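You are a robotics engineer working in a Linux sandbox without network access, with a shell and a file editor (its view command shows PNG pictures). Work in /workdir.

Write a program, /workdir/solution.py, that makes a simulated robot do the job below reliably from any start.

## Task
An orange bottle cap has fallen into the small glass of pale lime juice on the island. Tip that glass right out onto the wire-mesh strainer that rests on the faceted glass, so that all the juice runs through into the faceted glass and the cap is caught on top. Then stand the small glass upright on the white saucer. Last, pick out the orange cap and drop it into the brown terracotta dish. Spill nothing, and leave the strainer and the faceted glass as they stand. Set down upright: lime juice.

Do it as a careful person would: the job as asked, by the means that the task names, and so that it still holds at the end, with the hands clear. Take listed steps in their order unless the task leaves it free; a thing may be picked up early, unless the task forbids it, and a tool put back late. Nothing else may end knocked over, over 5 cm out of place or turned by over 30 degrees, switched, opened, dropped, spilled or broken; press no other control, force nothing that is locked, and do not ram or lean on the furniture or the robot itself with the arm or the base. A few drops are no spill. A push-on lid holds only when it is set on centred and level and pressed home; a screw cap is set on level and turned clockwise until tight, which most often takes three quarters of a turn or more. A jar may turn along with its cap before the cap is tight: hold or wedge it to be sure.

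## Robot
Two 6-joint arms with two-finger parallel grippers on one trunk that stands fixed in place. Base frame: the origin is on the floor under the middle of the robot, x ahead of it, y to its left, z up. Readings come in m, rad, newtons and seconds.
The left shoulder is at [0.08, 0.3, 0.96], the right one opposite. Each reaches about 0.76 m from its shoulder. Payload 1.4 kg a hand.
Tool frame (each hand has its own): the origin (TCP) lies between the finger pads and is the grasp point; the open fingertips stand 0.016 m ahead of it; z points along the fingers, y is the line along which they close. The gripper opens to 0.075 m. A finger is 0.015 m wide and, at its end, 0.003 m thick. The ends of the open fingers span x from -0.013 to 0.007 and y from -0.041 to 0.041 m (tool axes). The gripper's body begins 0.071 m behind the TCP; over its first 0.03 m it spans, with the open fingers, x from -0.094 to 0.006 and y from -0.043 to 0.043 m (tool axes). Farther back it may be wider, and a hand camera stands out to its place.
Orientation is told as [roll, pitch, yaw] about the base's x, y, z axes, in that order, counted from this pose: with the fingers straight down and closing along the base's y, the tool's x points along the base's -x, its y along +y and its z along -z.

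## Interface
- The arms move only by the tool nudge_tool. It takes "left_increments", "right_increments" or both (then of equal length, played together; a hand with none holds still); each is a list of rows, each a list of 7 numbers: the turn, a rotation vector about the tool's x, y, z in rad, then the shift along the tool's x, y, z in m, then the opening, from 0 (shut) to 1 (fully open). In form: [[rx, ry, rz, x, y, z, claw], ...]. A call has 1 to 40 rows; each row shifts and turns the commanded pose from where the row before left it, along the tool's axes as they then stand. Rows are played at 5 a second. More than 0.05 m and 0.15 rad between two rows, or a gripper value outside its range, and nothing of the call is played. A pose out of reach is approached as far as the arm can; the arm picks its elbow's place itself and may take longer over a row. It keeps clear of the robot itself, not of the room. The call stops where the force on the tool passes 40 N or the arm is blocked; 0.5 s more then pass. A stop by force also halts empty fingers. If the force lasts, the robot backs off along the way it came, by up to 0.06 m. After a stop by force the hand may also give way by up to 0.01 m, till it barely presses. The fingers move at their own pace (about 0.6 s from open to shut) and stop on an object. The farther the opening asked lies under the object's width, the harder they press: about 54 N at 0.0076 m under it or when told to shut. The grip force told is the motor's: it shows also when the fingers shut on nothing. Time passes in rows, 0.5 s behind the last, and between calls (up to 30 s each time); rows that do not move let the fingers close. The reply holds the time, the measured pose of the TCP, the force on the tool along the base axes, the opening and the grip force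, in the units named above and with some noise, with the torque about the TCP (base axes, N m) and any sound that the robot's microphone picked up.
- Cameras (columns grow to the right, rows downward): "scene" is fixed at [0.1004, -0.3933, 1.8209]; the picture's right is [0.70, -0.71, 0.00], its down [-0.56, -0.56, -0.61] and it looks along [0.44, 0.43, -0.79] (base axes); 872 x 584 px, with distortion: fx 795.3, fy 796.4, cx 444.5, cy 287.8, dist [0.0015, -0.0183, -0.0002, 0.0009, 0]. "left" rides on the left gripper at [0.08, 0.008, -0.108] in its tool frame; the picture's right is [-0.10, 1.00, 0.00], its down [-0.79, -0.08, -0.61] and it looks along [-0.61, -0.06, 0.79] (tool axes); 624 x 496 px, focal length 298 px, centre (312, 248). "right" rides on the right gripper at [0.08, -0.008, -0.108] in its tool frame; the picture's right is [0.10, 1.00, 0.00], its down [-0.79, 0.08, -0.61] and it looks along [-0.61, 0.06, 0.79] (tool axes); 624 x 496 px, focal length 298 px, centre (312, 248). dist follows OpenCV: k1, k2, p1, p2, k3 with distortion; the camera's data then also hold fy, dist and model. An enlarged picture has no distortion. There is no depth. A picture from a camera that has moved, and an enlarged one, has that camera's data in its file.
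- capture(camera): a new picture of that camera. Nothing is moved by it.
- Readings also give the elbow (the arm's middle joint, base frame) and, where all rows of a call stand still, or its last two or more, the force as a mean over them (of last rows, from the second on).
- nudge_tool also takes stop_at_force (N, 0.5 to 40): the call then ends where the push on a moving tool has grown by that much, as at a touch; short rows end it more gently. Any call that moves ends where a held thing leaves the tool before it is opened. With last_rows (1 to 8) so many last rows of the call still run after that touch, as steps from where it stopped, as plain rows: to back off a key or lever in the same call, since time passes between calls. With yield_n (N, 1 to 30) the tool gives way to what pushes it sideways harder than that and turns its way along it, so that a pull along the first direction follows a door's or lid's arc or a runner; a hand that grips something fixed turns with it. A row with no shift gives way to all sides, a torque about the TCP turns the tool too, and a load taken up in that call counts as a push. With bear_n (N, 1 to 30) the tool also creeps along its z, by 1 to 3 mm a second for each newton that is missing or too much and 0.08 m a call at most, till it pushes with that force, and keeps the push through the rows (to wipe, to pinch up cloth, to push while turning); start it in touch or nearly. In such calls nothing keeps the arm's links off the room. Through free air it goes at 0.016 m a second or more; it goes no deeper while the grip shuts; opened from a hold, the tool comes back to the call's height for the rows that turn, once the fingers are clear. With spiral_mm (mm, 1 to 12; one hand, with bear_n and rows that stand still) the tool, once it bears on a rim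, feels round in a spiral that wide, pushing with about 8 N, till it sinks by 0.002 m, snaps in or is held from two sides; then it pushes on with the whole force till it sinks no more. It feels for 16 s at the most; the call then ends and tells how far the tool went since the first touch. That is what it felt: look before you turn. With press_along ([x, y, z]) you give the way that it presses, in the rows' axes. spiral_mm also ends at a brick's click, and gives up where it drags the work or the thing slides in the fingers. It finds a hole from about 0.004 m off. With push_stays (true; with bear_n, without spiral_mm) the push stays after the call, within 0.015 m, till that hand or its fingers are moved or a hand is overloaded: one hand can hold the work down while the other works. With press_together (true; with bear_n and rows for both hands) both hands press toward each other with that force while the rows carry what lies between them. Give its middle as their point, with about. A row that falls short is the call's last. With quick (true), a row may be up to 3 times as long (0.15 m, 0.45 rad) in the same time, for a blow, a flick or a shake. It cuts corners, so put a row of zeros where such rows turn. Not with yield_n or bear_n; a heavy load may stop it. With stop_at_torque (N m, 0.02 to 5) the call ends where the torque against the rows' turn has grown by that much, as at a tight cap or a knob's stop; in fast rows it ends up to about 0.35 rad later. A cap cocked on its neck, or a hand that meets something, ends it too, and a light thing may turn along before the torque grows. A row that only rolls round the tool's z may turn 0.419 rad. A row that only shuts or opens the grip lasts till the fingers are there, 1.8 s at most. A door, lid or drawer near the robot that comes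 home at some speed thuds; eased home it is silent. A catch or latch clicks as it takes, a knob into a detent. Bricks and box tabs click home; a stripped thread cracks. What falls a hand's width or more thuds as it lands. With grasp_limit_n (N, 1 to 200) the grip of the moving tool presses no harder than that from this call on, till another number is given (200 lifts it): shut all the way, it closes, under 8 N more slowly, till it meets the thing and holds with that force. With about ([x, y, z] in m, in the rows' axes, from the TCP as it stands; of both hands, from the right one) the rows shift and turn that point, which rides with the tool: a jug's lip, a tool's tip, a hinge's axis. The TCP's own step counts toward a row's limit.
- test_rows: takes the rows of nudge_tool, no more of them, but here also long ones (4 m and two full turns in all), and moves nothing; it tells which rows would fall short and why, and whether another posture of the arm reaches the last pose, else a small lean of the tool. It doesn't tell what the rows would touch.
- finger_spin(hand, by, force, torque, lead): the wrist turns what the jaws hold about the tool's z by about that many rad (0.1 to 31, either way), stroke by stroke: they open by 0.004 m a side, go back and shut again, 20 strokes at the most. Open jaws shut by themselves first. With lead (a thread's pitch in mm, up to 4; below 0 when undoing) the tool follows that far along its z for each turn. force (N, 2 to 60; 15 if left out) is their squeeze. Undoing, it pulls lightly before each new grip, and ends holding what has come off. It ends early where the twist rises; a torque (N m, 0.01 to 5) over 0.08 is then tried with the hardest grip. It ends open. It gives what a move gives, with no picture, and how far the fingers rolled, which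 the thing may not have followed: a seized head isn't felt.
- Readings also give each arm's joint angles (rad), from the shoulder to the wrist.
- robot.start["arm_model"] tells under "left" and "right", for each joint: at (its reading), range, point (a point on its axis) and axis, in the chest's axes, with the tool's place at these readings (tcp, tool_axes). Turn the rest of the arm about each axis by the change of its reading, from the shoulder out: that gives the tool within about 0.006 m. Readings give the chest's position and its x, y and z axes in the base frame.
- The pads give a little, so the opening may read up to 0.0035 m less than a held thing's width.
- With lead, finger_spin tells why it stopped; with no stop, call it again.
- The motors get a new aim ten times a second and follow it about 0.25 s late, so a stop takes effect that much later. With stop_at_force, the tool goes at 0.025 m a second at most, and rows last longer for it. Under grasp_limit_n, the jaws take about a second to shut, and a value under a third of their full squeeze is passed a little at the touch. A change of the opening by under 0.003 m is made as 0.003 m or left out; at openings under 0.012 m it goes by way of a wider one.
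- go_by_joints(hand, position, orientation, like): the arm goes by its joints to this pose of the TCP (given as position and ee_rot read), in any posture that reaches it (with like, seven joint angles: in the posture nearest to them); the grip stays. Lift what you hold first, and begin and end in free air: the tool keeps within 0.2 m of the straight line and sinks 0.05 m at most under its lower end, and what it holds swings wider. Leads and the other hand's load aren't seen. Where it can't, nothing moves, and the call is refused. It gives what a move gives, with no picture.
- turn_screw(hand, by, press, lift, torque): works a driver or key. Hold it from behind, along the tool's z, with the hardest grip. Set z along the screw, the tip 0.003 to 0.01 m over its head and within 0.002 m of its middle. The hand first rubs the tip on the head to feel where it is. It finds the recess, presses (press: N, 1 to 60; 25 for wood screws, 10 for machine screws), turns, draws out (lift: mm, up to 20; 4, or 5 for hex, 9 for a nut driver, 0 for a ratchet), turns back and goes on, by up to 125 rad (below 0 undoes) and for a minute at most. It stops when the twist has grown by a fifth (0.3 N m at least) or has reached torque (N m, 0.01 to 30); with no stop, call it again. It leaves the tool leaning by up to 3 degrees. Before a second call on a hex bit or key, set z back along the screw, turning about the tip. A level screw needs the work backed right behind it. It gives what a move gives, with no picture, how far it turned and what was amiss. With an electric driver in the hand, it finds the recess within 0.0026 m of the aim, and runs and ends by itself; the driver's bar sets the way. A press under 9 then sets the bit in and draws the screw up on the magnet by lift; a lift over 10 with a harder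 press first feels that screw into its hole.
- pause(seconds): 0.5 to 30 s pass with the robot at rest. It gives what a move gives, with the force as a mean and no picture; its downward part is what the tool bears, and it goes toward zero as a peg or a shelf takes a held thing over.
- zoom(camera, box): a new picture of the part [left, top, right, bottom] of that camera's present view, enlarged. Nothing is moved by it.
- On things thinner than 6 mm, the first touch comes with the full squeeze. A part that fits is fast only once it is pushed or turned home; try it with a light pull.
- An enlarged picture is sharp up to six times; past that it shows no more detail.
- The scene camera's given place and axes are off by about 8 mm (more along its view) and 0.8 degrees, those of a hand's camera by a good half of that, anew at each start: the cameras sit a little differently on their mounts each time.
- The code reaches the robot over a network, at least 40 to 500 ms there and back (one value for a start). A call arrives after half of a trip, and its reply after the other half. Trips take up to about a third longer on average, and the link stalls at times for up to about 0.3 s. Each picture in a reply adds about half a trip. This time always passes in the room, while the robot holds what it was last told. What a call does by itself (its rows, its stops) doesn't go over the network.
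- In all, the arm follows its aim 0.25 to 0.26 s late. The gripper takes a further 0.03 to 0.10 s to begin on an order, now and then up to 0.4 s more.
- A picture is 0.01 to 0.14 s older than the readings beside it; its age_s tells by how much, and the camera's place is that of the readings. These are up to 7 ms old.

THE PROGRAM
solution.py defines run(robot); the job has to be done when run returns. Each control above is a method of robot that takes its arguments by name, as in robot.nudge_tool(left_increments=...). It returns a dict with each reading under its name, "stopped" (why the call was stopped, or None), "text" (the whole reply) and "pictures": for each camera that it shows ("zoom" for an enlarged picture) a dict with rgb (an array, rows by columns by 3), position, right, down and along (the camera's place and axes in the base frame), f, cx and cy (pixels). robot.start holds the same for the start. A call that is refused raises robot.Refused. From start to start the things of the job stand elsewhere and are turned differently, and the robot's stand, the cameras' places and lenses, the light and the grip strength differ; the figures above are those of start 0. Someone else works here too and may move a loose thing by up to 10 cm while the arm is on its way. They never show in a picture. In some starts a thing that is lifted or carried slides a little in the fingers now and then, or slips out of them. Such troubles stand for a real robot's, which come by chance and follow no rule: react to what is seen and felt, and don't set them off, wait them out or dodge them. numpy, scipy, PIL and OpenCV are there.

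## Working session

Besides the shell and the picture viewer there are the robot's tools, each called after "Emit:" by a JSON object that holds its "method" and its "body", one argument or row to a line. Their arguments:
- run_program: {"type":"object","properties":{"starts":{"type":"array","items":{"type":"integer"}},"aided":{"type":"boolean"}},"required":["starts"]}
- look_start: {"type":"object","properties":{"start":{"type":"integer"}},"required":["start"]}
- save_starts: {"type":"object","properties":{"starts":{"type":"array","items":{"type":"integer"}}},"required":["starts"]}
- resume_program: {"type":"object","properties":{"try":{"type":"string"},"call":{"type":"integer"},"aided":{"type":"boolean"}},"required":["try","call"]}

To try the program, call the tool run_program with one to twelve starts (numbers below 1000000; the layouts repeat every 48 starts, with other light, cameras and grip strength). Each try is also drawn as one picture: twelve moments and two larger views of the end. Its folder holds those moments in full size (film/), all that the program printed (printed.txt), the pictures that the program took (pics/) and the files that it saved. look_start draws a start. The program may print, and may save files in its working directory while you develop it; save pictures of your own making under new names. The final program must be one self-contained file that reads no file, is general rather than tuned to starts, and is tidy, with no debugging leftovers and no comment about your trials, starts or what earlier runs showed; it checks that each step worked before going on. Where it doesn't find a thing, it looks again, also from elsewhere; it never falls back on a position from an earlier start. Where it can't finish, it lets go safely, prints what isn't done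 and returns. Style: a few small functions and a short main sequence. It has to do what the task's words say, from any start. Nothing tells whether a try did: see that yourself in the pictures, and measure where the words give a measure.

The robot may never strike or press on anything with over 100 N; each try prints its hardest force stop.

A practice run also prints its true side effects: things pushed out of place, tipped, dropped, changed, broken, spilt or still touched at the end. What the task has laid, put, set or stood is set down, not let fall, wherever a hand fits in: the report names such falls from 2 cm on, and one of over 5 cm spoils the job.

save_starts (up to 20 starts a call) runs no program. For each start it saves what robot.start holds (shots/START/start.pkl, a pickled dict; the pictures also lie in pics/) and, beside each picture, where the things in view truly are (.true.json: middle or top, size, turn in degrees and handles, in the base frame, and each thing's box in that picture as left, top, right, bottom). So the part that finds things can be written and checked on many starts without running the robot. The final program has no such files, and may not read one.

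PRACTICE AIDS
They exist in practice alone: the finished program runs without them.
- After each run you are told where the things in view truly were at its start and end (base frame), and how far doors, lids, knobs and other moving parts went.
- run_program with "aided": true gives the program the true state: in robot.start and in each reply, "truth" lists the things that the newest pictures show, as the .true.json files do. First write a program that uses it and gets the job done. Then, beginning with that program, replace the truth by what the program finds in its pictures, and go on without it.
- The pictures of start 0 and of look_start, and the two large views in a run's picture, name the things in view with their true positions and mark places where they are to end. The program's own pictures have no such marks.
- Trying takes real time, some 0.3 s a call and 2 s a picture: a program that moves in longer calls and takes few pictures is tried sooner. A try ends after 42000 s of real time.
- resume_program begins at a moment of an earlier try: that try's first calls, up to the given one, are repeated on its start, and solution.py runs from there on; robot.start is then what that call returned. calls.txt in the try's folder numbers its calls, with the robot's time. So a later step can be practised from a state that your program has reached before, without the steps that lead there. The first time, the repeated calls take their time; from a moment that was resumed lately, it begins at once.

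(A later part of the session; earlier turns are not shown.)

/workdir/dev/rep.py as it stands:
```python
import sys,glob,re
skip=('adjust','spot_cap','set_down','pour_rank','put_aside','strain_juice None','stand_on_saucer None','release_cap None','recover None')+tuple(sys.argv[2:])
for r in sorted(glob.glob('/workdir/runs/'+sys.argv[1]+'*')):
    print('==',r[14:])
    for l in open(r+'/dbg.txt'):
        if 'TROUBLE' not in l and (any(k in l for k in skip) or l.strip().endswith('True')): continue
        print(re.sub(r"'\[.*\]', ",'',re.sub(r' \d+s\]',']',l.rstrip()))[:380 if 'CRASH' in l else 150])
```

```bash
cd /workdir/dev; python3 rep.py 021
```

```text
== 021_start1
[28] calibrate ('right', '0.9105 edge 0.094 0 hdl 52')
[40] take_glass (10, 0.0587)
[83] take_glass (31, 0.0583)
[105] measure_cap at [ 8.5  1.5 77. ] axis 72 el 0 true [ 8.  1. 77.] axis 74 tilt 90
[105] plan_pinch left margin 4.3 w 32.8 held [10.8  0.  17.6] pitch 37 tilt 0 skew 0
[105] plan_pinch right margin 4.3 w 34.4 held [10.2  0.  17.9] pitch 37 tilt 2 skew 2
[105] plan_pinch right margin 4.3 w 34.4 held [10.2  0.  17.9] pitch 37 tilt 2 skew 2
[118] take_cap 0.0232
[136] measure_cap at [-3.6 -1.1 77.1] axis 65 el 0 true [-3.  0. 78.] axis 61 tilt 90
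[136] plan_pinch right margin 2.6 w 30.2 held [13.2 -0.  16.9] pitch 30 tilt 0 skew 0
[148] take_cap 0.0232
[164] measure_cap at [ 2.2  9.7 80.1] axis 66 el 45 true [ 2. 11. 81.] axis 155 tilt 124
[164] plan_pinch right margin 2.7 w 36.8 held [ 6.1 -0.  15. ] pitch 36 tilt 3 skew 89
[180] take_cap 0.031
[195] measure_cap at [ 4.6 10.5 79.5] axis 59 el 39 true [ 3. 10. 81.] axis 151 tilt 127
[195] plan_pinch right margin 2.7 w 36.5 held [ 4.9  0.  15. ] pitch 38 tilt 1 skew 89
[209] take_cap 0.031
== 021_start12
[33] calibrate ('right', '0.9164 edge 0.090 -5 hdl 136')
[47] take_glass (10, 0.0582)
[97] take_glass (31, 0.0586)
[125] measure_cap at [-3.2 -6.4 77.6] axis 37 el 3 true [ 1. -5. 77.] axis 134 tilt 90
[125] plan_pinch left margin 3.5 w 31.3 held [ 3.3 -0.  21.4] pitch 68 tilt 2 skew 0
[125] plan_pinch right margin 0.8 w 33.0 held [ 8.1 -0.  12.6] pitch 40 tilt -4 skew 89
[154] calibrate ('left', '0.9130 edge 0.267 -5 hdl 136')
[162] measure_cap at [-3.7 -5.2 77. ] axis 34 el 0 true [ 1. -5. 77.] axis 134 tilt 90
[162] plan_pinch left margin 4.1 w 32.9 held [ 3.7 -0.  20.7] pitch 67 tilt 0 skew 0
[175] take_cap 0.0301
[188] measure_cap at [-8.2 -2.5 77. ] axis 56 el 0 true [ 0. -8. 78.] axis 154 tilt 99
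[188] plan_pinch left margin 3.9 w 31.5 held [ 9.3 -0.  19.3] pitch 69 tilt 0 skew 0
[199] REPLY stopped in row 1 (left hand): the held thing left the tool; the commanded pose is now the measured one ['stopped in row 1 (left hand): the
[199] take_cap TROUBLE stopped in row 1 (left hand): the held thing left the tool; the commanded pose is now the measured one
[214] measure_cap at [  6.1 -11.2  77.1] axis 131 el 0 true [  6. -10.  77.] axis 128 tilt 90
[214] plan_pinch left margin 3.5 w 43.1 held [12.2  0.  -8.7] pitch 31 tilt 0 skew 0
[227] take_cap 0.0202
[243] measure_cap at [-1.5  4.5 80.9] axis 31 el 40 true [-1.  5. 80.] axis 13 tilt 127
[243] plan_pinch left margin 3.7 w 39.4 held [ 2.  0. 14.] pitch 68 tilt 6 skew 89
[254] take_cap 0.0222
== 021_start20
[28] calibrate ('right', '0.9212 edge 0.090 -2 hdl 107')
[42] take_glass (10, 0.059)
[85] take_glass (31, 0.0571)
[111] measure_cap at [ 1.4 -1.7 77.6] axis 87 el 2 true [ 1. -1. 77.] axis 89 tilt 90
[111] plan_pinch left margin 0.2 w 34.8 held [13.9 -0.  16.2] pitch 16 tilt 0 skew 9
[111] plan_pinch right margin 5.4 w 34.8 held [ 8. -0. 19.] pitch 55 tilt -3 skew 0
[111] plan_pinch right margin 5.4 w 34.8 held [ 8. -0. 19.] pitch 55 tilt -3 skew 0
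[126] take_cap 0.0231
[142] measure_cap at [ 7.   3.1 73.8] axis 152 el 87 true [ 7.  4. 73.] axis 42 tilt 180
[142] plan_pinch right margin 2.9 w 37.1 held [ 3.7  0.  15. ] pitch 57 tilt 0 skew 89
[155] take_cap 0.0315
[168] measure_cap at [ 5.2 -0.9 73.8] axis 152 el 88 true [ 5.  0. 73.] axis 30 tilt 180
[168] plan_pinch right margin 3.1 w 37.4 held [ 5.8 -0.  14.8] pitch 53 tilt 0 skew 89
[184] take_cap 0.0315
[199] measure_cap at [ 3.5 -0.3 72.5] axis 6 el 89 true [ 3. -1. 73.] axis 24 tilt 180
[199] plan_pinch right margin 3.0 w 37.3 held [ 6.  -0.  14.9] pitch 56 tilt 0 skew 89
[211] take_cap 0.0309
== 021_start28
[28] calibrate ('right', '0.9233 edge 0.093 2 hdl 148')
[31] search glass False
[49] take_glass (5, 0.0589)
[50] REPLY stopped in row 4 (right hand): the held thing left the tool; the commanded pose is now the measured one ['stopped in row 4 (right hand): th
[50] strain_juice TROUBLE stopped in row 4 (right hand): the held thing left the tool; the commanded pose is now the measured one
[70] take_glass (5, 0.0573)
[117] take_glass (31, 0.0574)
[118] REPLY stopped in row 9 (right hand): the held thing left the tool; the commanded pose is now the measured one ['stopped in row 9 (right hand): t
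[118] stand_on_saucer TROUBLE stopped in row 9 (right hand): the held thing left the tool; the commanded pose is now the measured one
[138] take_glass (31, 0.0578)
[162] measure_cap at [-0.7  5.  70. ] axis 107 el 89 true [-2.  6. 73.] axis 23 tilt 180
[162] plan_pinch left margin -1.7 w 30.7 held [ 9.5 -0.  17.5] pitch 33 tilt 3 skew 86
[162] plan_pinch right margin -1.5 w 30.6 held [ 6.6  0.  -3.2] pitch 14 tilt 0 skew 89
[162] plan_pinch right margin -1.5 w 30.6 held [ 6.6  0.  -3.2] pitch 14 tilt 0 skew 89
[176] take_cap TROUBLE the fingers missed the cap
[193] measure_cap at [-5.9 -5.3 77. ] axis 173 el 0 true [-1. -5. 73.] axis 26 tilt 180
[193] plan_pinch left margin -0.2 w 32.0 held [ 8.8  0.  12.9] pitch 31 tilt -7 skew 89
[193] plan_pinch right margin -1.5 w 30.4 held [14.6 -0.  16.6] pitch 16 tilt 0 skew 14
[221] calibrate ('left', '0.9211 edge 0.222 2 hdl 147')
[228] measure_cap at [-1.  -5.2 72.6] axis 9 el 89 true [-1. -5. 73.] axis 26 tilt 180
[228] plan_pinch left margin -0.6 w 31.4 held [ 9.  -0.  16.5] pitch 32 tilt -2 skew 87
[243] take_cap TROUBLE the fingers missed the cap
[259] measure_cap at [ 0.3  6.4 73.3] axis 166 el 89 true [ 0.  6. 73.] axis 45 tilt 180
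[259] plan_pinch left margin -1.0 w 29.6 held [ 9.8  0.  14.9] pitch 31 tilt 0 skew 89
[259] plan_pinch right margin -0.9 w 29.5 held [ 9.8  0.  13.5] pitch 27 tilt 0 skew 89
[259] plan_pinch left margin -1.0 w 29.6 held [ 9.8  0.  14.9] pitch 31 tilt 0 skew 89
[275] take_cap TROUBLE the fingers missed the cap
[292] measure_cap at [ 0.2  0.1 71.6] axis 39 el 89 true [-1.  1. 73.] axis 35 tilt 180
[292] plan_pinch left margin -0.2 w 30.8 held [ 9.1 -0.  14.8] pitch 32 tilt 0 skew 89
[292] plan_pinch right margin -1.4 w 30.3 held [ 8.  -0.  -5.9] pitch 12 tilt 0 skew 89
[292] plan_pinch left margin -0.2 w 30.8 held [ 9.1 -0.  14.8] pitch 32 tilt 0 skew 89
[308] take_cap TROUBLE the fingers missed the cap
[326] measure_cap at [-0.6  4.4 73.7] axis 34 el 88 true [ 1.  4. 73.] axis 104 tilt 180
[326] plan_pinch left margin -0.5 w 31.3 held [ 9.3  0.  15.1] pitch 33 tilt 0 skew 87
[326] plan_pinch right margin -0.8 w 31.8 held [ 9.7  0.  12.7] pitch 27 tilt 0 skew 89
[326] plan_pinch left margin -0.5 w 31.3 held [ 9.3  0.  15.1] pitch 33 tilt 0 skew 87
[341] take_cap TROUBLE the fingers missed the cap
== 021_start29
[26] calibrate ('right', '0.9169 edge 0.093 -6 hdl 22')
[39] take_glass (10, 0.0578)
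[81] take_glass (31, 0.0574)
[106] measure_cap at [-5.1 -5.1 77.5] axis 118 el 1 true [-4. -3. 77.] axis 124 tilt 90
[106] plan_pinch left margin 4.1 w 33.5 held [10.9 -0.  17.2] pitch 52 tilt -3 skew 2
[106] plan_pinch right margin 3.4 w 30.7 held [12.5 -0.  15. ] pitch 41 tilt -1 skew 0
[135] calibrate ('left', '0.9126 edge 0.258 -6 hdl 24')
[143] measure_cap at [-4.4 -3.2 77. ] axis 117 el 0 true [-4. -3. 77.] axis 124 tilt 90
[143] plan_pinch left margin 4.4 w 33.7 held [11.4 -0.  15.5] pitch 47 tilt 0 skew 0
[157] take_cap 0.0192
[158] REPLY stopped in row 1 (left hand): the held thing left the tool; the commanded pose is now the measured one ['stopped in row 1 (left hand): the
[175] measure_cap at [ 1.  -2.7 77. ] axis 110 el 0 true [ 1. -2. 78.] axis 114 tilt 90
[175] plan_pinch left margin 4.6 w 33.0 held [11.2 -0.  15.1] pitch 50 tilt 0 skew 0
[185] REPLY stopped in row 5 (left hand): the held thing left the tool; the commanded pose is now the measured one ['stopped in row 5 (left hand): the
[185] take_cap TROUBLE stopped in row 5 (left hand): the held thing left the tool; the commanded pose is now the measured one
[201] measure_cap at [ 1.8 -5.5 77. ] axis 104 el 0 true [ 2. -5. 78.] axis 110 tilt 90
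[201] plan_pinch left margin 3.8 w 34.5 held [ 9.  -0.  19.3] pitch 55 tilt -4 skew 4
[209] take_cap 0.0234
[222] measure_cap at [ 4.7 -5.  77.2] axis 97 el 0 true [ 4. -4. 78.] axis 102 tilt 90
[222] plan_pinch left margin 4.0 w 32.1 held [ 8.2 -0.  20.5] pitch 54 tilt -1 skew 0
[239] take_cap 0.023
== 021_start36
[27] calibrate ('right', '0.9268 edge 0.093 -6 hdl 159')
[40] take_glass (10, 0.0567)
[72] set_down TROUBLE stopped in row 3 (right hand): the force on the tool passed its limit at 40 N (the readings are from after the stop); the comman
[72] put_aside TROUBLE stopped in row 3 (right hand): the force on the tool passed its limit at 40 N (the readings are from after the stop); the comma
[72] stand_on_saucer TROUBLE stopped in row 3 (right hand): the force on the tool passed its limit at 40 N (the readings are from after the stop); the
[74] REPLY None ['stops so far: 1, the hardest at 40 N'] ['_run_code', 'attempt', 'recover', 'grip']
[75] REPLY None ['stops so far: 1, the hardest at 40 N'] ['_run_code', 'attempt', 'recover', 'play']
[76] REPLY None ['stops so far: 1, the hardest at 40 N'] ['_run_code', 'attempt', 'recover', 'grip']
[77] REPLY None ['stops so far: 1, the hardest at 40 N'] ['recover', 'withdraw', 'travel', 'play']
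[78] REPLY None ['stops so far: 1, the hardest at 40 N'] ['withdraw', 'travel', 'settle', 'play']
[82] REPLY None ['stops so far: 1, the hardest at 40 N'] ['take_glass', 'approach', 'travel', 'play']
[83] REPLY None ['stops so far: 1, the hardest at 40 N'] ['approach', 'travel', 'settle', 'play']
[86] REPLY None ['stops so far: 1, the hardest at 40 N'] ['fetch_glass', 'take_glass', 'follow', 'play']
[87] REPLY None ['stops so far: 1, the hardest at 40 N'] ['fetch_glass', 'take_glass', 'follow', 'play']
[88] REPLY None ['stops so far: 1, the hardest at 40 N'] ['fetch_glass', 'take_glass', 'follow', 'play']
[89] REPLY None ['stops so far: 1, the hardest at 40 N'] ['fetch_glass', 'take_glass', 'follow', 'play']
[90] REPLY None ['stops so far: 1, the hardest at 40 N'] ['fetch_glass', 'take_glass', 'settle', 'play']
[91] REPLY None ['stops so far: 1, the hardest at 40 N'] ['fetch_glass', 'take_glass', 'settle', 'play']
[92] REPLY None ['stops so far: 1, the hardest at 40 N'] ['fetch_glass', 'take_glass', 'settle', 'play']
[93] REPLY None ['stops so far: 1, the hardest at 40 N'] ['fetch_glass', 'take_glass', 'settle', 'play']
[94] REPLY None ['stops so far: 1, the hardest at 40 N'] ['fetch_glass', 'take_glass', 'settle', 'play']
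[95] REPLY None ['stops so far: 1, the hardest at 40 N'] ['stand_on_saucer', 'fetch_glass', 'take_glass', 'grip']
[96] REPLY None ['stops so far: 1, the hardest at 40 N'] ['stand_on_saucer', 'fetch_glass', 'take_glass', 'play']
[97] REPLY None ['stops so far: 1, the hardest at 40 N'] ['fetch_glass', 'take_glass', 'settle', 'play']
[97] take_glass (31, 0.0567)
[98] REPLY None ['stops so far: 1, the hardest at 40 N'] ['stand_on_saucer', 'approach', 'travel', 'play']
[99] REPLY None ['stops so far: 1, the hardest at 40 N'] ['approach', 'travel', 'settle', 'play']
[117] REPLY None ['stops so far: 1, the hardest at 40 N'] ['take_cap', 'measure_cap', 'travel', 'play']
[119] measure_cap at [-2.7  1.8 75.9] axis 8 el 79 true [-1.  2. 74.] axis 79 tilt 180
[119] plan_pinch left margin 1.4 w 34.8 held [ 7.3  0.  12.7] pitch 50 tilt -4 skew 89
[119] plan_pinch right margin 3.6 w 38.5 held [ 4.3  0.  14.3] pitch 70 tilt 2 skew 89
[119] plan_pinch right margin 3.6 w 38.5 held [ 4.3  0.  14.3] pitch 70 tilt 2 skew 89
[120] REPLY None ['stops so far: 1, the hardest at 40 N'] ['practice', 'take_cap', 'travel', 'play']
[121] REPLY None ['stops so far: 1, the hardest at 40 N'] ['attempt', 'practice', 'take_cap', 'grip']
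[122] REPLY None ['stops so far: 1, the hardest at 40 N'] ['practice', 'take_cap', 'follow', 'play']
[123] REPLY None ['stops so far: 1, the hardest at 40 N'] ['practice', 'take_cap', 'settle', 'play']
[124] REPLY None ['stops so far: 1, the hardest at 40 N'] ['practice', 'take_cap', 'settle', 'play']
[125] REPLY None ['stops so far: 1, the hardest at 40 N'] ['practice', 'take_cap', 'settle', 'play']
[126] REPLY None ['stops so far: 1, the hardest at 40 N'] ['practice', 'take_cap', 'settle', 'play']
[127] REPLY None ['stops so far: 1, the hardest at 40 N'] ['practice', 'take_cap', 'settle', 'play']
[128] REPLY None ['stops so far: 1, the hardest at 40 N'] ['practice', 'take_cap', 'follow', 'play']
[129] REPLY None ['stops so far: 1, the hardest at 40 N'] ['attempt', 'practice', 'take_cap', 'grip']
[130] REPLY None ['stops so far: 1, the hardest at 40 N'] ['attempt', 'practice', 'take_cap', 'play']
[131] REPLY None ['stops so far: 1, the hardest at 40 N'] ['attempt', 'practice', 'take_cap', 'play']
[131] take_cap 0.0312
[132] REPLY None ['stops so far: 1, the hardest at 40 N'] ['_run_code', 'attempt', 'practice', 'play']
[133] REPLY None ['stops so far: 1, the hardest at 40 N'] ['_run_code', 'attempt', 'practice', 'grip']
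[134] REPLY None ['stops so far: 1, the hardest at 40 N'] ['practice', 'withdraw', 'travel', 'play']
[135] REPLY None ['stops so far: 1, the hardest at 40 N'] ['withdraw', 'travel', 'settle', 'play']
[141] REPLY None ['stops so far: 1, the hardest at 40 N'] ['take_cap', 'measure_cap', 'travel', 'play']
[142] REPLY None ['stops so far: 1, the hardest at 40 N'] ['measure_cap', 'travel', 'settle', 'play']
[144] measure_cap at [ 1.9  2.9 74.8] axis 26 el 84 true [ 2.  3. 73.] axis 90 tilt 180
[144] plan_pinch right margin 3.5 w 38.1 held [ 3.6 -0.  14.1] pitch 64 tilt -1 skew 89
[145] REPLY None ['stops so far: 1, the hardest at 40 N'] ['practice', 'take_cap', 'travel', 'play']
[146] REPLY None ['stops so far: 1, the hardest at 40 N'] ['take_cap', 'travel', 'settle', 'play']
[147] REPLY None ['stops so far: 1, the hardest at 40 N'] ['take_cap', 'travel', 'settle', 'play']
[148] REPLY None ['stops so far: 1, the hardest at 40 N'] ['attempt', 'practice', 'take_cap', 'grip']
[149] REPLY None ['stops so far: 1, the hardest at 40 N'] ['practice', 'take_cap', 'follow', 'play']
[150] REPLY None ['stops so far: 1, the hardest at 40 N'] ['practice', 'take_cap', 'settle', 'play']
[151] REPLY None ['stops so far: 1, the hardest at 40 N'] ['practice', 'take_cap', 'follow', 'play']
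[152] REPLY None ['stops so far: 1, the hardest at 40 N'] ['practice', 'take_cap', 'settle', 'play']
[153] REPLY None ['stops so far: 1, the hardest at 40 N'] ['attempt', 'practice', 'take_cap', 'grip']
[154] REPLY None ['stops so far: 1, the hardest at 40 N'] ['attempt', 'practice', 'take_cap', 'play']
[155] REPLY None ['stops so far: 1, the hardest at 40 N'] ['attempt', 'practice', 'take_cap', 'play']
[155] take_cap 0.0315
[156] REPLY None ['stops so far: 1, the hardest at 40 N'] ['_run_code', 'attempt', 'practice', 'play']
[157] REPLY None ['stops so far: 1, the hardest at 40 N'] ['_run_code', 'attempt', 'practice', 'grip']
[158] REPLY None ['stops so far: 1, the hardest at 40 N'] ['practice', 'withdraw', 'travel', 'play']
[159] REPLY None ['stops so far: 1, the hardest at 40 N'] ['withdraw', 'travel', 'settle', 'play']
[160] REPLY None ['stops so far: 1, the hardest at 40 N'] ['withdraw', 'travel', 'settle', 'play']
[166] REPLY None ['stops so far: 1, the hardest at 40 N'] ['take_cap', 'measure_cap', 'travel', 'play']
[167] REPLY None ['stops so far: 1, the hardest at 40 N'] ['measure_cap', 'travel', 'settle', 'play']
[168] REPLY None ['stops so far: 1, the hardest at 40 N'] ['measure_cap', 'travel', 'settle', 'play']
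[170] measure_cap at [ 0.9  8.9 80.4] axis 76 el 50 true [ 0.  9. 81.] axis 97 tilt 130
[170] plan_pinch right margin 4.0 w 39.3 held [-5.6 -0.  13.8] pitch 72 tilt 0 skew 89
[171] REPLY None ['stops so far: 1, the hardest at 40 N'] ['practice', 'take_cap', 'travel', 'play']
[172] REPLY None ['stops so far: 1, the hardest at 40 N'] ['attempt', 'practice', 'take_cap', 'grip']
[173] REPLY None ['stops so far: 1, the hardest at 40 N'] ['practice', 'take_cap', 'follow', 'play']
[174] REPLY None ['stops so far: 1, the hardest at 40 N'] ['practice', 'take_cap', 'settle', 'play']
[175] REPLY None ['stops so far: 1, the hardest at 40 N'] ['practice', 'take_cap', 'settle', 'play']
[176] REPLY None ['stops so far: 1, the hardest at 40 N'] ['practice', 'take_cap', 'settle', 'play']
[177] REPLY None ['stops so far: 1, the hardest at 40 N'] ['practice', 'take_cap', 'settle', 'play']
[178] REPLY None ['stops so far: 1, the hardest at 40 N'] ['practice', 'take_cap', 'follow', 'play']
[179] REPLY None ['stops so far: 1, the hardest at 40 N'] ['attempt', 'practice', 'take_cap', 'grip']
[180] REPLY None ['stops so far: 1, the hardest at 40 N'] ['attempt', 'practice', 'take_cap', 'play']
[181] REPLY stopped in row 4 (right hand): the held thing left the tool; the commanded pose is now the measured one ['stops so far: 1, the hardest at 
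[181] take_cap TROUBLE stopped in row 4 (right hand): the held thing left the tool; the commanded pose is now the measured one
[183] REPLY None ['stops so far: 1, the hardest at 40 N'] ['_run_code', 'attempt', 'recover', 'grip']
[184] REPLY None ['stops so far: 1, the hardest at 40 N'] ['_run_code', 'attempt', 'recover', 'play']
[185] REPLY None ['stops so far: 1, the hardest at 40 N'] ['_run_code', 'attempt', 'recover', 'grip']
[186] REPLY None ['stops so far: 1, the hardest at 40 N'] ['recover', 'withdraw', 'travel', 'play']
[192] REPLY None ['stops so far: 1, the hardest at 40 N'] ['take_cap', 'measure_cap', 'travel', 'play']
[193] REPLY None ['stops so far: 1, the hardest at 40 N'] ['measure_cap', 'travel', 'settle', 'play']
[194] REPLY None ['stops so far: 1, the hardest at 40 N'] ['measure_cap', 'travel', 'settle', 'play']
[195] REPLY None ['stops so far: 1, the hardest at 40 N'] ['measure_cap', 'travel', 'settle', 'play']
[197] measure_cap at [ 3.  -0.1 74.2] axis 172 el 86 true [ 3.  0. 73.] axis 106 tilt 180
[197] plan_pinch right margin 3.5 w 38.1 held [ 2.9 -0.  14.3] pitch 65 tilt 0 skew 89
[198] REPLY None ['stops so far: 1, the hardest at 40 N'] ['move_cap', 'take_cap', 'travel', 'play']
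[199] REPLY None ['stops so far: 1, the hardest at 40 N'] ['take_cap', 'travel', 'settle', 'play']
[200] REPLY None ['stops so far: 1, the hardest at 40 N'] ['practice', 'move_cap', 'take_cap', 'grip']
[201] REPLY None ['stops so far: 1, the hardest at 40 N'] ['move_cap', 'take_cap', 'follow', 'play']
[202] REPLY None ['stops so far: 1, the hardest at 40 N'] ['move_cap', 'take_cap', 'settle', 'play']
[203] REPLY None ['stops so far: 1, the hardest at 40 N'] ['move_cap', 'take_cap', 'follow', 'play']
[204] REPLY None ['stops so far: 1, the hardest at 40 N'] ['practice', 'move_cap', 'take_cap', 'grip']
[205] REPLY None ['stops so far: 1, the hardest at 40 N'] ['practice', 'move_cap', 'take_cap', 'play']
[206] REPLY None ['stops so far: 1, the hardest at 40 N'] ['practice', 'move_cap', 'take_cap', 'play']
[206] take_cap 0.0312
[207] REPLY None ['stops so far: 1, the hardest at 40 N'] ['move_cap', 'approach', 'travel', 'play']
[208] REPLY None ['stops so far: 1, the hardest at 40 N'] ['approach', 'travel', 'settle', 'play']
[213] REPLY None ['stops so far: 1, the hardest at 40 N'] ['move_cap', 'release_cap', 'follow', 'play']
[214] REPLY None ['stops so far: 1, the hardest at 40 N'] ['move_cap', 'release_cap', 'settle', 'play']
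[215] REPLY None ['stops so far: 1, the hardest at 40 N'] ['move_cap', 'release_cap', 'settle', 'play']
[216] REPLY None ['stops so far: 1, the hardest at 40 N'] ['practice', 'move_cap', 'release_cap', 'grip']
[217] REPLY None ['stops so far: 1, the hardest at 40 N'] ['practice', 'move_cap', 'release_cap', 'play']
[218] REPLY None ['stops so far: 1, the hardest at 40 N'] ['practice', 'move_cap', 'release_cap', 'grip']
[219] REPLY None ['stops so far: 1, the hardest at 40 N'] ['release_cap', 'withdraw', 'travel', 'play']
== 021_start39
[32] calibrate ('right', '0.9130 edge 0.086 2 hdl -85')
[44] take_glass (10, 0.0589)
[86] take_glass (28, 0.0579)
[112] measure_cap at [ 2.6  4.5 77. ] axis 88 el 0 true [ 2.  4. 77.] axis 90 tilt 90
[112] plan_pinch left margin 2.2 w 30.3 held [13. -0. 17.] pitch 26 tilt 2 skew 2
[112] plan_pinch right margin 2.7 w 30.8 held [12.7  0.  17.4] pitch 30 tilt 0 skew 0
[112] plan_pinch right margin 2.7 w 30.8 held [12.7  0.  17.4] pitch 30 tilt 0 skew 0
[125] take_cap 0.023
[139] measure_cap at [ 8.9  0.2 77.3] axis 26 el 1 true [ 8.  1. 78.] axis 25 tilt 97
[139] plan_pinch right margin 2.4 w 36.0 held [ 6.5  0.  14.9] pitch 34 tilt -2 skew 89
[153] take_cap TROUBLE the fingers missed the cap
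[168] measure_cap at [ 0.1 -0.6 76.8] axis 1 el 0 true [ 0.  1. 77.] axis 3 tilt 90
[168] plan_pinch right margin 1.0 w 33.9 held [ 7.9  0.  15.1] pitch 33 tilt 0 skew 89
[184] take_cap 0.032
[200] measure_cap at [ 4.5 -5.5 77. ] axis 173 el 0 true [ 4. -5. 77.] axis 171 tilt 90
[200] plan_pinch right margin 0.9 w 33.3 held [ 7.9 -0.  15.4] pitch 28 tilt -2 skew 89
[217] take_cap 0.0314
== 021_start44
[28] calibrate ('right', '0.9154 edge 0.089 -37 hdl -43')
[45] take_glass (10, 0.0583)
[93] take_glass (31, 0.0583)
[94] REPLY stopped in row 6 (right hand): the held thing left the tool; the commanded pose is now the measured one ['stopped in row 6 (right hand): th
[94] stand_on_saucer TROUBLE stopped in row 6 (right hand): the held thing left the tool; the commanded pose is now the measured one
[114] take_glass (31, 0.0574)
[115] REPLY stopped in row 9 (right hand): the held thing left the tool; the commanded pose is now the measured one ['stopped in row 9 (right hand): t
[115] stand_on_saucer TROUBLE stopped in row 9 (right hand): the held thing left the tool; the commanded pose is now the measured one
[135] take_glass TROUBLE the fingers missed the glass
[135] stand_on_saucer TROUBLE the fingers missed the glass
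[153] take_glass TROUBLE the fingers missed the glass
[153] stand_on_saucer TROUBLE the fingers missed the glass
[170] take_glass TROUBLE the fingers missed the glass
[170] stand_on_saucer TROUBLE the fingers missed the glass
```

```bash
cd /workdir/src; wc -l *.py; cat build.sh; cat a_geom.py b_arm.py
```

```text
   70 a_geom.py
  146 b_arm.py
    2 body1.py
    8 body2.py
  129 c_view.py
  138 d_work.py
   52 dbg.py
  164 e_look.py
    6 ed.py
  153 f_glass.py
  150 g_cap.py
   14 loop.py
   20 mkres.py
   44 z_main.py
 1096 total
cd /workdir/src; cat [a-z]_*.py > ../dev/sol.py
if [ "$1" = clean ]; then cp ../dev/sol.py ../solution.py; else cat ../dev/sol.py dbg.py $1 > ../solution.py; fi
"""Strain the lime juice, stand its glass on the saucer and put the bottle cap in the dish."""
from collections import namedtuple

import cv2
import numpy as np
from scipy.optimize import least_squares
from scipy.spatial.transform import Rotation


class Trouble(Exception):
    """A step did not go as planned."""


# ------------------------------------------------------------------ geometry

X, Y, Z = np.eye(3)
DEG = np.pi / 180


def norm(v):
    return np.linalg.norm(v, axis=-1)


def unit(v):
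    return v / norm(v)[..., None]


def span(reach, step):
    count = round(reach / step)
    return np.arange(-count, count + 1) * step


def grid(*values):
    return np.stack(np.meshgrid(*values, indexing="ij"), -1).reshape(-1, len(values))


def turn(axis, angle=1.0):
    vector = np.multiply.outer(angle, axis)
    return Rotation.from_rotvec(vector.reshape(-1, 3)).as_matrix().reshape(vector.shape + (3,))


def aim(pitch, yaw=0.0):
    """Tool axes with the fingers pointing `pitch` below level and closing sideways."""
    return turn(Z, yaw) @ turn(Y, np.pi / 2 + pitch)


def bearing(v):
    return np.arctan2(v[..., 1], v[..., 0])


def placed(points, position, axes):
    return position[..., None, :] + points @ axes.swapaxes(-1, -2)


def circles(*rings, count=180):
    """Points on level circles, each given as (radius, height)."""
    around = turn(Z, np.arange(count) * 2 * np.pi / count)
    return np.concatenate([around @ [radius, 0, height] for radius, height in rings])


def optimise(worth, guess, spread):
    """The highest worth and its parameters, found by a narrowing random search."""
    random, best = np.random.default_rng(0), np.array([guess])
    for scale in np.geomspace(1, 0.015, 18):
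        tries = np.vstack([best, random.normal(random.choice(best, 1200), scale * np.array(spread))])
        values = worth(tries)
        best = tries[np.argsort(-values)[:30]]
    return values.max(), best[0]


# ------------------------------------------------------------------ the arms

BASES = {"left": np.array([0.06, 0.3, 0.96]), "right": np.array([0.06, -0.3, 0.96])}
SHOULDER, UPPER, FORE, BEND, LINK, HAND, CRANK = 0.02, 0.264, 0.2522, 0.2402, 0.0738, 0.1667, 0.044
LOWEST = np.array([-1.4, -1.3, 0.5, -1.4, -1.35, -2.0])
HIGHEST = np.array([1.4, 1.9, 2.92, 1.4, 1.35, 2.0])
FRICTION = np.array([0.0033, 0.011, 0.006, 0.0055, 0.0035, 0.004])
BACKLASH = np.array([0.002, 0, 0, 0, 0.001, 0.002])
SAG = np.array([0, 0.008, 0.004, 0.005, 0, 0])
OPEN = 0.075
# A finger from its tip to its root, in tool axes: z, the x of its sloping edge, its thickness.
FINGER = [(0.015, -0.006, 0.003), (0.007, -0.012, 0.004), (0.0, -0.018, 0.006), (-0.006, -0.024, 0.0075),
          (-0.012, -0.03, 0.009), (-0.018, -0.036, 0.011), (-0.024, -0.042, 0.013), (-0.035, -0.053, 0.018),
          (-0.05, -0.094, 0.025), (-0.068, -0.094, 0.026)]

# What the readings get wrong, and how large each part tends to be.
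Errors = namedtuple("Errors", "joints stand hand_shift hand_turn scene_shift scene_turn")
USUAL_ERRORS = Errors(np.array([0.7, 1, 1, 3, 1.5, 2.5]) * DEG, np.array([0.005, 0.005, 0.001]),
                      np.full(3, 0.005), np.full(3, 0.006), np.full(3, 0.015), np.full(3, 0.012))


def forward(q):
    """TCP, tool axes, elbow, wrist and wrist axes for joint angles, from the arm's base."""
    q = np.moveaxis(q, -1, 0)
    plane = turn(Z, q[0])
    elbow = SHOULDER * plane[..., 0] + UPPER * (plane @ turn(Y, q[1]))[..., 2]
    wrist = elbow + FORE * (plane @ turn(Y, q[1] + q[2] - BEND))[..., 2]
    link = plane @ turn(Y, q[1] + q[2] + q[3])
    axes = link @ turn(X, q[4]) @ turn(Z, q[5])
    return wrist + LINK * link[..., 2] + axes @ [CRANK, 0, HAND], axes, elbow, wrist, link


def inverse(position, axes):
    knuckle = position - axes @ [CRANK, 0, HAND]
    swing = bearing(knuckle)
    local = turn(Z, -swing) @ axes
    slope = np.arctan2(-local[..., 2, 2], local[..., 0, 2]) + np.pi / 2
    rest = turn(Y, -slope) @ local
    out = norm(knuckle[..., :2]) - SHOULDER - LINK * np.sin(slope)
    up = knuckle[..., 2] - LINK * np.cos(slope)
    fold = np.arccos(np.clip((out**2 + up**2 - UPPER**2 - FORE**2) / (2 * UPPER * FORE), -1, 1))
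    lean = np.arctan2(out, up) - np.arctan2(FORE * np.sin(fold), UPPER + FORE * np.cos(fold))
    return np.stack([swing, lean, fold + BEND, slope - lean - fold - BEND,
                     np.arctan2(-rest[..., 1, 2], rest[..., 2, 2]),
                     np.arctan2(-rest[..., 0, 1], rest[..., 0, 0])], -1)


def tool_pose(q, base, errors):
    position, axes = forward(q)[:2]
    stand = turn(errors.stand)
    return base + position @ stand.T, stand @ axes


def hand_balls():
    """The shut hand and its camera as balls in tool axes: x, y, z, radius, and the side it opens to."""
    fingers = [(x, side * thick, z, 0, side) for z, edge, thick in FINGER
               for x in np.linspace(edge, 0.006, int(-edge / 0.014) + 2) for side in (-1, 1)]
    palm = grid(np.linspace(-0.09, 0.002, 5), span(0.04, 0.02), [-0.076], [0.012], [0])
    wrist = grid([-CRANK], [0], [-0.11, -0.14, -0.17], [0.033], [0])
    stalk = grid(np.linspace(0, 0.065, 5), [0], [-0.12], [0.008], [0])
    return np.vstack([fingers, palm, wrist, stalk, (-0.084, 0, -0.1, 0.012, 0), (0.087, 0, -0.118, 0.02, 0)])


class Arm:
    """One arm, steered by its true joint angles: the readings plus the calibrated errors."""

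    def __init__(self, robot, side):
        self.robot, self.side, self.base = robot, side, BASES[side]
        self.errors = Errors(*(0 * part for part in USUAL_ERRORS))
        self.rest = np.array([np.sign(self.base[1]), -0.35, 1.6, 1.25, 0, 0])
        self.heading = np.zeros(6)  # the way each joint was last driven, from -1 to 1
        self.slack = np.zeros(6)    # where each motor stands in its backlash, from -1 to 1
        self.opening = OPEN
        self.read(robot.start)

    def read(self, reply):
        axes = Rotation.from_euler("xyz", reply[self.side + "_ee_rot"]).as_matrix() * [-1, 1, -1]
        self.motors = inverse(reply[self.side + "_position"] - self.base, axes)
        self.width = reply[self.side + "_width"]

    @property
    def q(self):
        slopes = np.cumsum(self.motors) - self.motors[0]
        return self.motors + self.errors.joints + SAG * np.sin(slopes) - BACKLASH * self.slack

    def pose(self, q=None):
        return tool_pose(self.q if q is None else q, self.base, self.errors)

    def solve(self, position, axes):
        stand = turn(self.errors.stand)
        return inverse((position - self.base) @ stand, stand.T @ axes)

    def leeway(self, q):
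        """How far the joints are from their limits; below zero a pose is out of reach."""
        motors = q - self.errors.joints
        return np.minimum(motors - LOWEST, HIGHEST - motors).min(-1)

    def play(self, waypoints, speed=1.0):
        """Move the joints evenly through the waypoints, driving them past their friction."""
        path = [self.q]
        for q in waypoints:
            position, axes = forward(np.linspace(path[-1], q, 21))[:2]
            turns = Rotation.from_matrix(axes[:-1].swapaxes(1, 2) @ axes[1:]).magnitude()
            rows = 20 / speed * max(norm(np.diff(position, axis=0)).max() / 0.03, turns.max() / 0.1)
            path += list(np.linspace(path[-1], q, int(rows) + 2)[1:])
        path = np.array(path) + self.motors - self.q
        headings = [self.heading]
        for step in np.diff(path, axis=0):
            headings.append(np.clip(headings[-1] + step / 0.0015, -1, 1))
        self.heading = headings[-1]
        position, axes = forward(path + FRICTION * headings)[:2]
        turns = Rotation.from_matrix(axes[:-1].swapaxes(1, 2) @ axes[1:]).as_rotvec()
        self.send(np.c_[turns, np.einsum("nij,ni->nj", axes[:-1], np.diff(position, axis=0))])
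        for step in np.diff([*path[:-1], self.motors], axis=0):
            self.slack = np.clip(self.slack + step / BACKLASH.max(), -1, 1)

    def send(self, rows, **options):
        rows = np.c_[rows, np.full(len(rows), self.opening / OPEN)].tolist()
        for first in range(0, len(rows), 40):
            reply = self.robot.nudge_tool(**{self.side + "_increments": rows[first:first + 40]}, **options)
            self.read(reply)
            if reply["stopped"]:
                raise Trouble(reply["stopped"])

    def follow(self, waypoints, speed):
        """Go on from the first waypoint, making up half of the lag at each of the others."""
        for last, q in zip(waypoints, waypoints[1:]):
            self.play([q + (self.q - last) / 2], speed)

    def miss(self, q):
        return norm(self.pose(q)[0] - self.pose()[0])

    def settle(self, q, within=0.0015, tries=5):
        for _ in range(tries):
            if self.miss(q) > within:
                self.play([self.q + (q - self.q) * np.clip(self.miss(q) / 0.01, 0.55, 1)], 0.4)

    def raised(self, q, height):
        """A posture lifted from the shoulder alone, which is in reach even at full stretch."""
        return q - np.eye(6)[1] * height / norm(forward(q)[0][:2])

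    def grip(self, opening, force=200):
        self.opening = opening
        self.send(np.zeros((3, 6)), grasp_limit_n=force)
```

```bash
cd /workdir/src; cat c_view.py
```

```text
# ------------------------------------------------------------------ pictures

# Each thing: its radius and height, those of its hollow's floor, the layer of a picture in which
# it stands out, and the points whose outline is looked for, counted from the middle of its top.
Thing = namedtuple("Thing", "radius height bore floor layer shape")
THINGS = {
    "strainer": Thing(0.045, 0.089, 0.03, 0.0615, "dark", circles((0.0407, 0))),
    "glass": Thing(0.03, 0.0715, 0.02, 0.006, "dark", circles((0.0275, 0))),
    "saucer": Thing(0.075, 0.019, 0.04, 0.006, "white", circles((0.0749, 0))),
    "dish": Thing(0.047, 0.036, 0.037, 0.006, "brown", circles((0.0455, 0.0025), (0.047, 0), (0.041, -0.035))),
}
BEARINGS = span(np.pi, 0.5 * DEG)
FINGERTIPS = np.array([[0.006, -0.039, 0.015], [0.006, 0.039, 0.015]])
HANDLE = np.array([(x, side * (0.0046 + 0.025 * x), 0.003)
                   for x in np.linspace(0.056, 0.136, 14) for side in (-1, 1)])


class View:
    """A picture and the calibrated pose of its camera."""

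    def __init__(self, arm, camera, box=None):
        reply = arm.robot.zoom(camera=camera, box=box) if box else arm.robot.capture(camera=camera)
        self.arm, self.camera = arm, camera
        self.data = reply["pictures"]["zoom" if box else camera]
        red, green, blue = np.moveaxis(self.data["rgb"].astype(np.float32), -1, 0)
        self.size = np.array(red.shape[::-1])
        self.layers = {"dark": -green / 25, "light": green / 25, "white": (blue - 0.85 * red) / 12,
                       "brown": (red - 1.3 * green) / 20, "beige": (2 * red - 1.5 * blue) / 50,
                       "orange": np.minimum((red - 1.3 * green) / 16, (green - 1.1 * blue) / 22)}
        self.mount = np.array(self.data["position"])
        self.mount_axes = np.column_stack([self.data[key] for key in ("right", "down", "along")])
        if camera != "scene":
            position, axes = forward(arm.motors)[:2]
            self.mount, self.mount_axes = (self.mount - arm.base - position) @ axes, axes.T @ self.mount_axes
        self.joints = arm.q - arm.errors.joints
        self.correct(arm.errors)

    def correct(self, errors):
        if self.camera == "scene":
            self.place = self.mount + errors.scene_shift
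            self.axes = turn(errors.scene_turn) @ self.mount_axes
        else:
            self.tool = position, axes = tool_pose(self.joints + errors.joints, self.arm.base, errors)
            self.place = position + axes @ (self.mount + errors.hand_shift)
            self.axes = axes @ turn(errors.hand_turn) @ self.mount_axes

    def local(self, points):
        return (points - self.place) @ self.axes

    def pixels(self, points):
        local, data = self.local(points).astype(np.float32), self.data
        x, y = np.moveaxis(local[..., :2] / np.maximum(local[..., 2:], 0.01), -1, 0)
        if "dist" in data:
            k1, k2, p1, p2, k3 = map(float, data["dist"])
            r2 = np.minimum(x * x + y * y, 2)
            k = 1 + r2 * (k1 + r2 * (k2 + r2 * k3)) + 2 * (p1 * y + p2 * x)
            x, y = x * k + p2 * r2, y * k + p1 * r2
        column, row = data["cx"] + data["f"] * x, data["cy"] + data.get("fy", data["f"]) * y
        return np.stack([column, row], -1).astype(np.float32)

    def ray(self, pixel):
        return unit(self.axes @ [pixel[0] - self.data["cx"], pixel[1] - self.data["cy"], self.data["f"]])

    def level(self, ray, height):
        """Where a ray from the camera comes down to a height."""
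        return self.place + ray * (height - self.place[2]) / min(ray[2], -0.01)

    def scale(self, point):
        return self.data["f"] / norm(point - self.place)

    def shows(self, point):
        pixel = self.pixels(point)
        return (pixel > 0).all() and (pixel < self.size).all() and unit(self.place - point)[2] > 0.2

    def zoom(self, point, radius):
        """A new, enlarged picture of the surroundings of a point."""
        share = np.clip(2 * radius * self.data["f"] / self.local(point)[2] / self.size[1], 1 / 6, 1)
        corner = np.clip(self.pixels(point) - share * self.size / 2, 0, (1 - share) * self.size)
        return View(self.arm, self.camera, [int(v) for v in (*corner, *(corner + share * self.size))])

    def contrast(self, layer, points, normals, step):
        """From 0 to 1, how clearly a thin line or an edge runs through each set of points."""
        scale = self.scale(points.reshape(-1, 3)[::7].mean(0))
        image = cv2.GaussianBlur(self.layers[layer], (0, 0), max(0.6 * step * scale, 0.0005 * scale, 0.5))
        gap = max(0.002 + step / 2, 1.5 / scale) * normals

        def at(offset):
            return cv2.remap(image, self.pixels(points + offset), None, cv2.INTER_LINEAR, borderValue=np.nan)

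        line = layer in ("dark", "light")
        rise = np.fmax(at(0) - np.maximum(at(-gap), at(gap)) if line else at(-gap / 2) - at(gap / 2), 0)
        return (rise / (1 + rise)).mean(-1)

    def match(self, thing, centre, reach, depth=0.0):
        """The score and place of a thing's best outline near a centre: within `reach` at the
        same height or, given a `depth`, across the line of sight and that far along it."""
        ray = unit(centre - self.place)
        side = unit(np.cross(ray, Z))
        frame = np.array([side, np.cross(ray, side), ray])
        normals = circles((1, 0), count=48) @ frame
        outline = thing.shape[(thing.shape @ normals.T).argmax(0)]
        stretch = norm(centre - self.place) / thing.radius
        for step in (0.002, 0.0007, 0.0002):
            shifts = grid(span(reach, step), span(reach, step), span(depth, step * stretch))
            centres = centre + (shifts @ frame if depth else shifts)
            scores = self.contrast(thing.layer, centres[:, None] + outline, normals, step)
            centre, reach = centres[scores.argmax()], 1.5 * step
            depth = min(depth, reach * stretch)
        return scores.max(), centre

    def wires(self, rim, angles):
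        """How clearly the strainer's handle shows at each bearing from the rim that it rests on."""
        turns = turn(Z, angles)
        return np.max([sum(self.contrast(layer, placed(HANDLE + aside * Y, rim, turns), turns[:, None, :, 1], 0.001)
                           for layer in ("dark", "light")) for aside in span(0.004, 0.002)], 0)

    def orange_patch(self, point, reach):
        """The corners of the cap-sized orange patch nearest to a point, or None if none is in reach."""
        def offset(hull):
            place = self.level(self.ray(hull.mean(0)), point[2])
            return norm(place - point) if 0.00025 < cv2.contourArea(hull) / self.scale(place)**2 < 0.002 else np.inf

        mask = cv2.GaussianBlur(self.layers["orange"], (0, 0), max(0.0002 * self.scale(point), 0.5)) > 1
        mask = cv2.morphologyEx(mask.astype(np.uint8), cv2.MORPH_CLOSE, None, iterations=int(0.0015 * self.scale(point)) + 1)
        contours = cv2.findContours(mask, cv2.RETR_LIST, cv2.CHAIN_APPROX_SIMPLE)[0]
        hulls = [cv2.convexHull(contour)[:, 0] for contour in contours if len(contour) > 8]
        return min((hull for hull in hulls if offset(hull) < reach), key=offset, default=None)
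```

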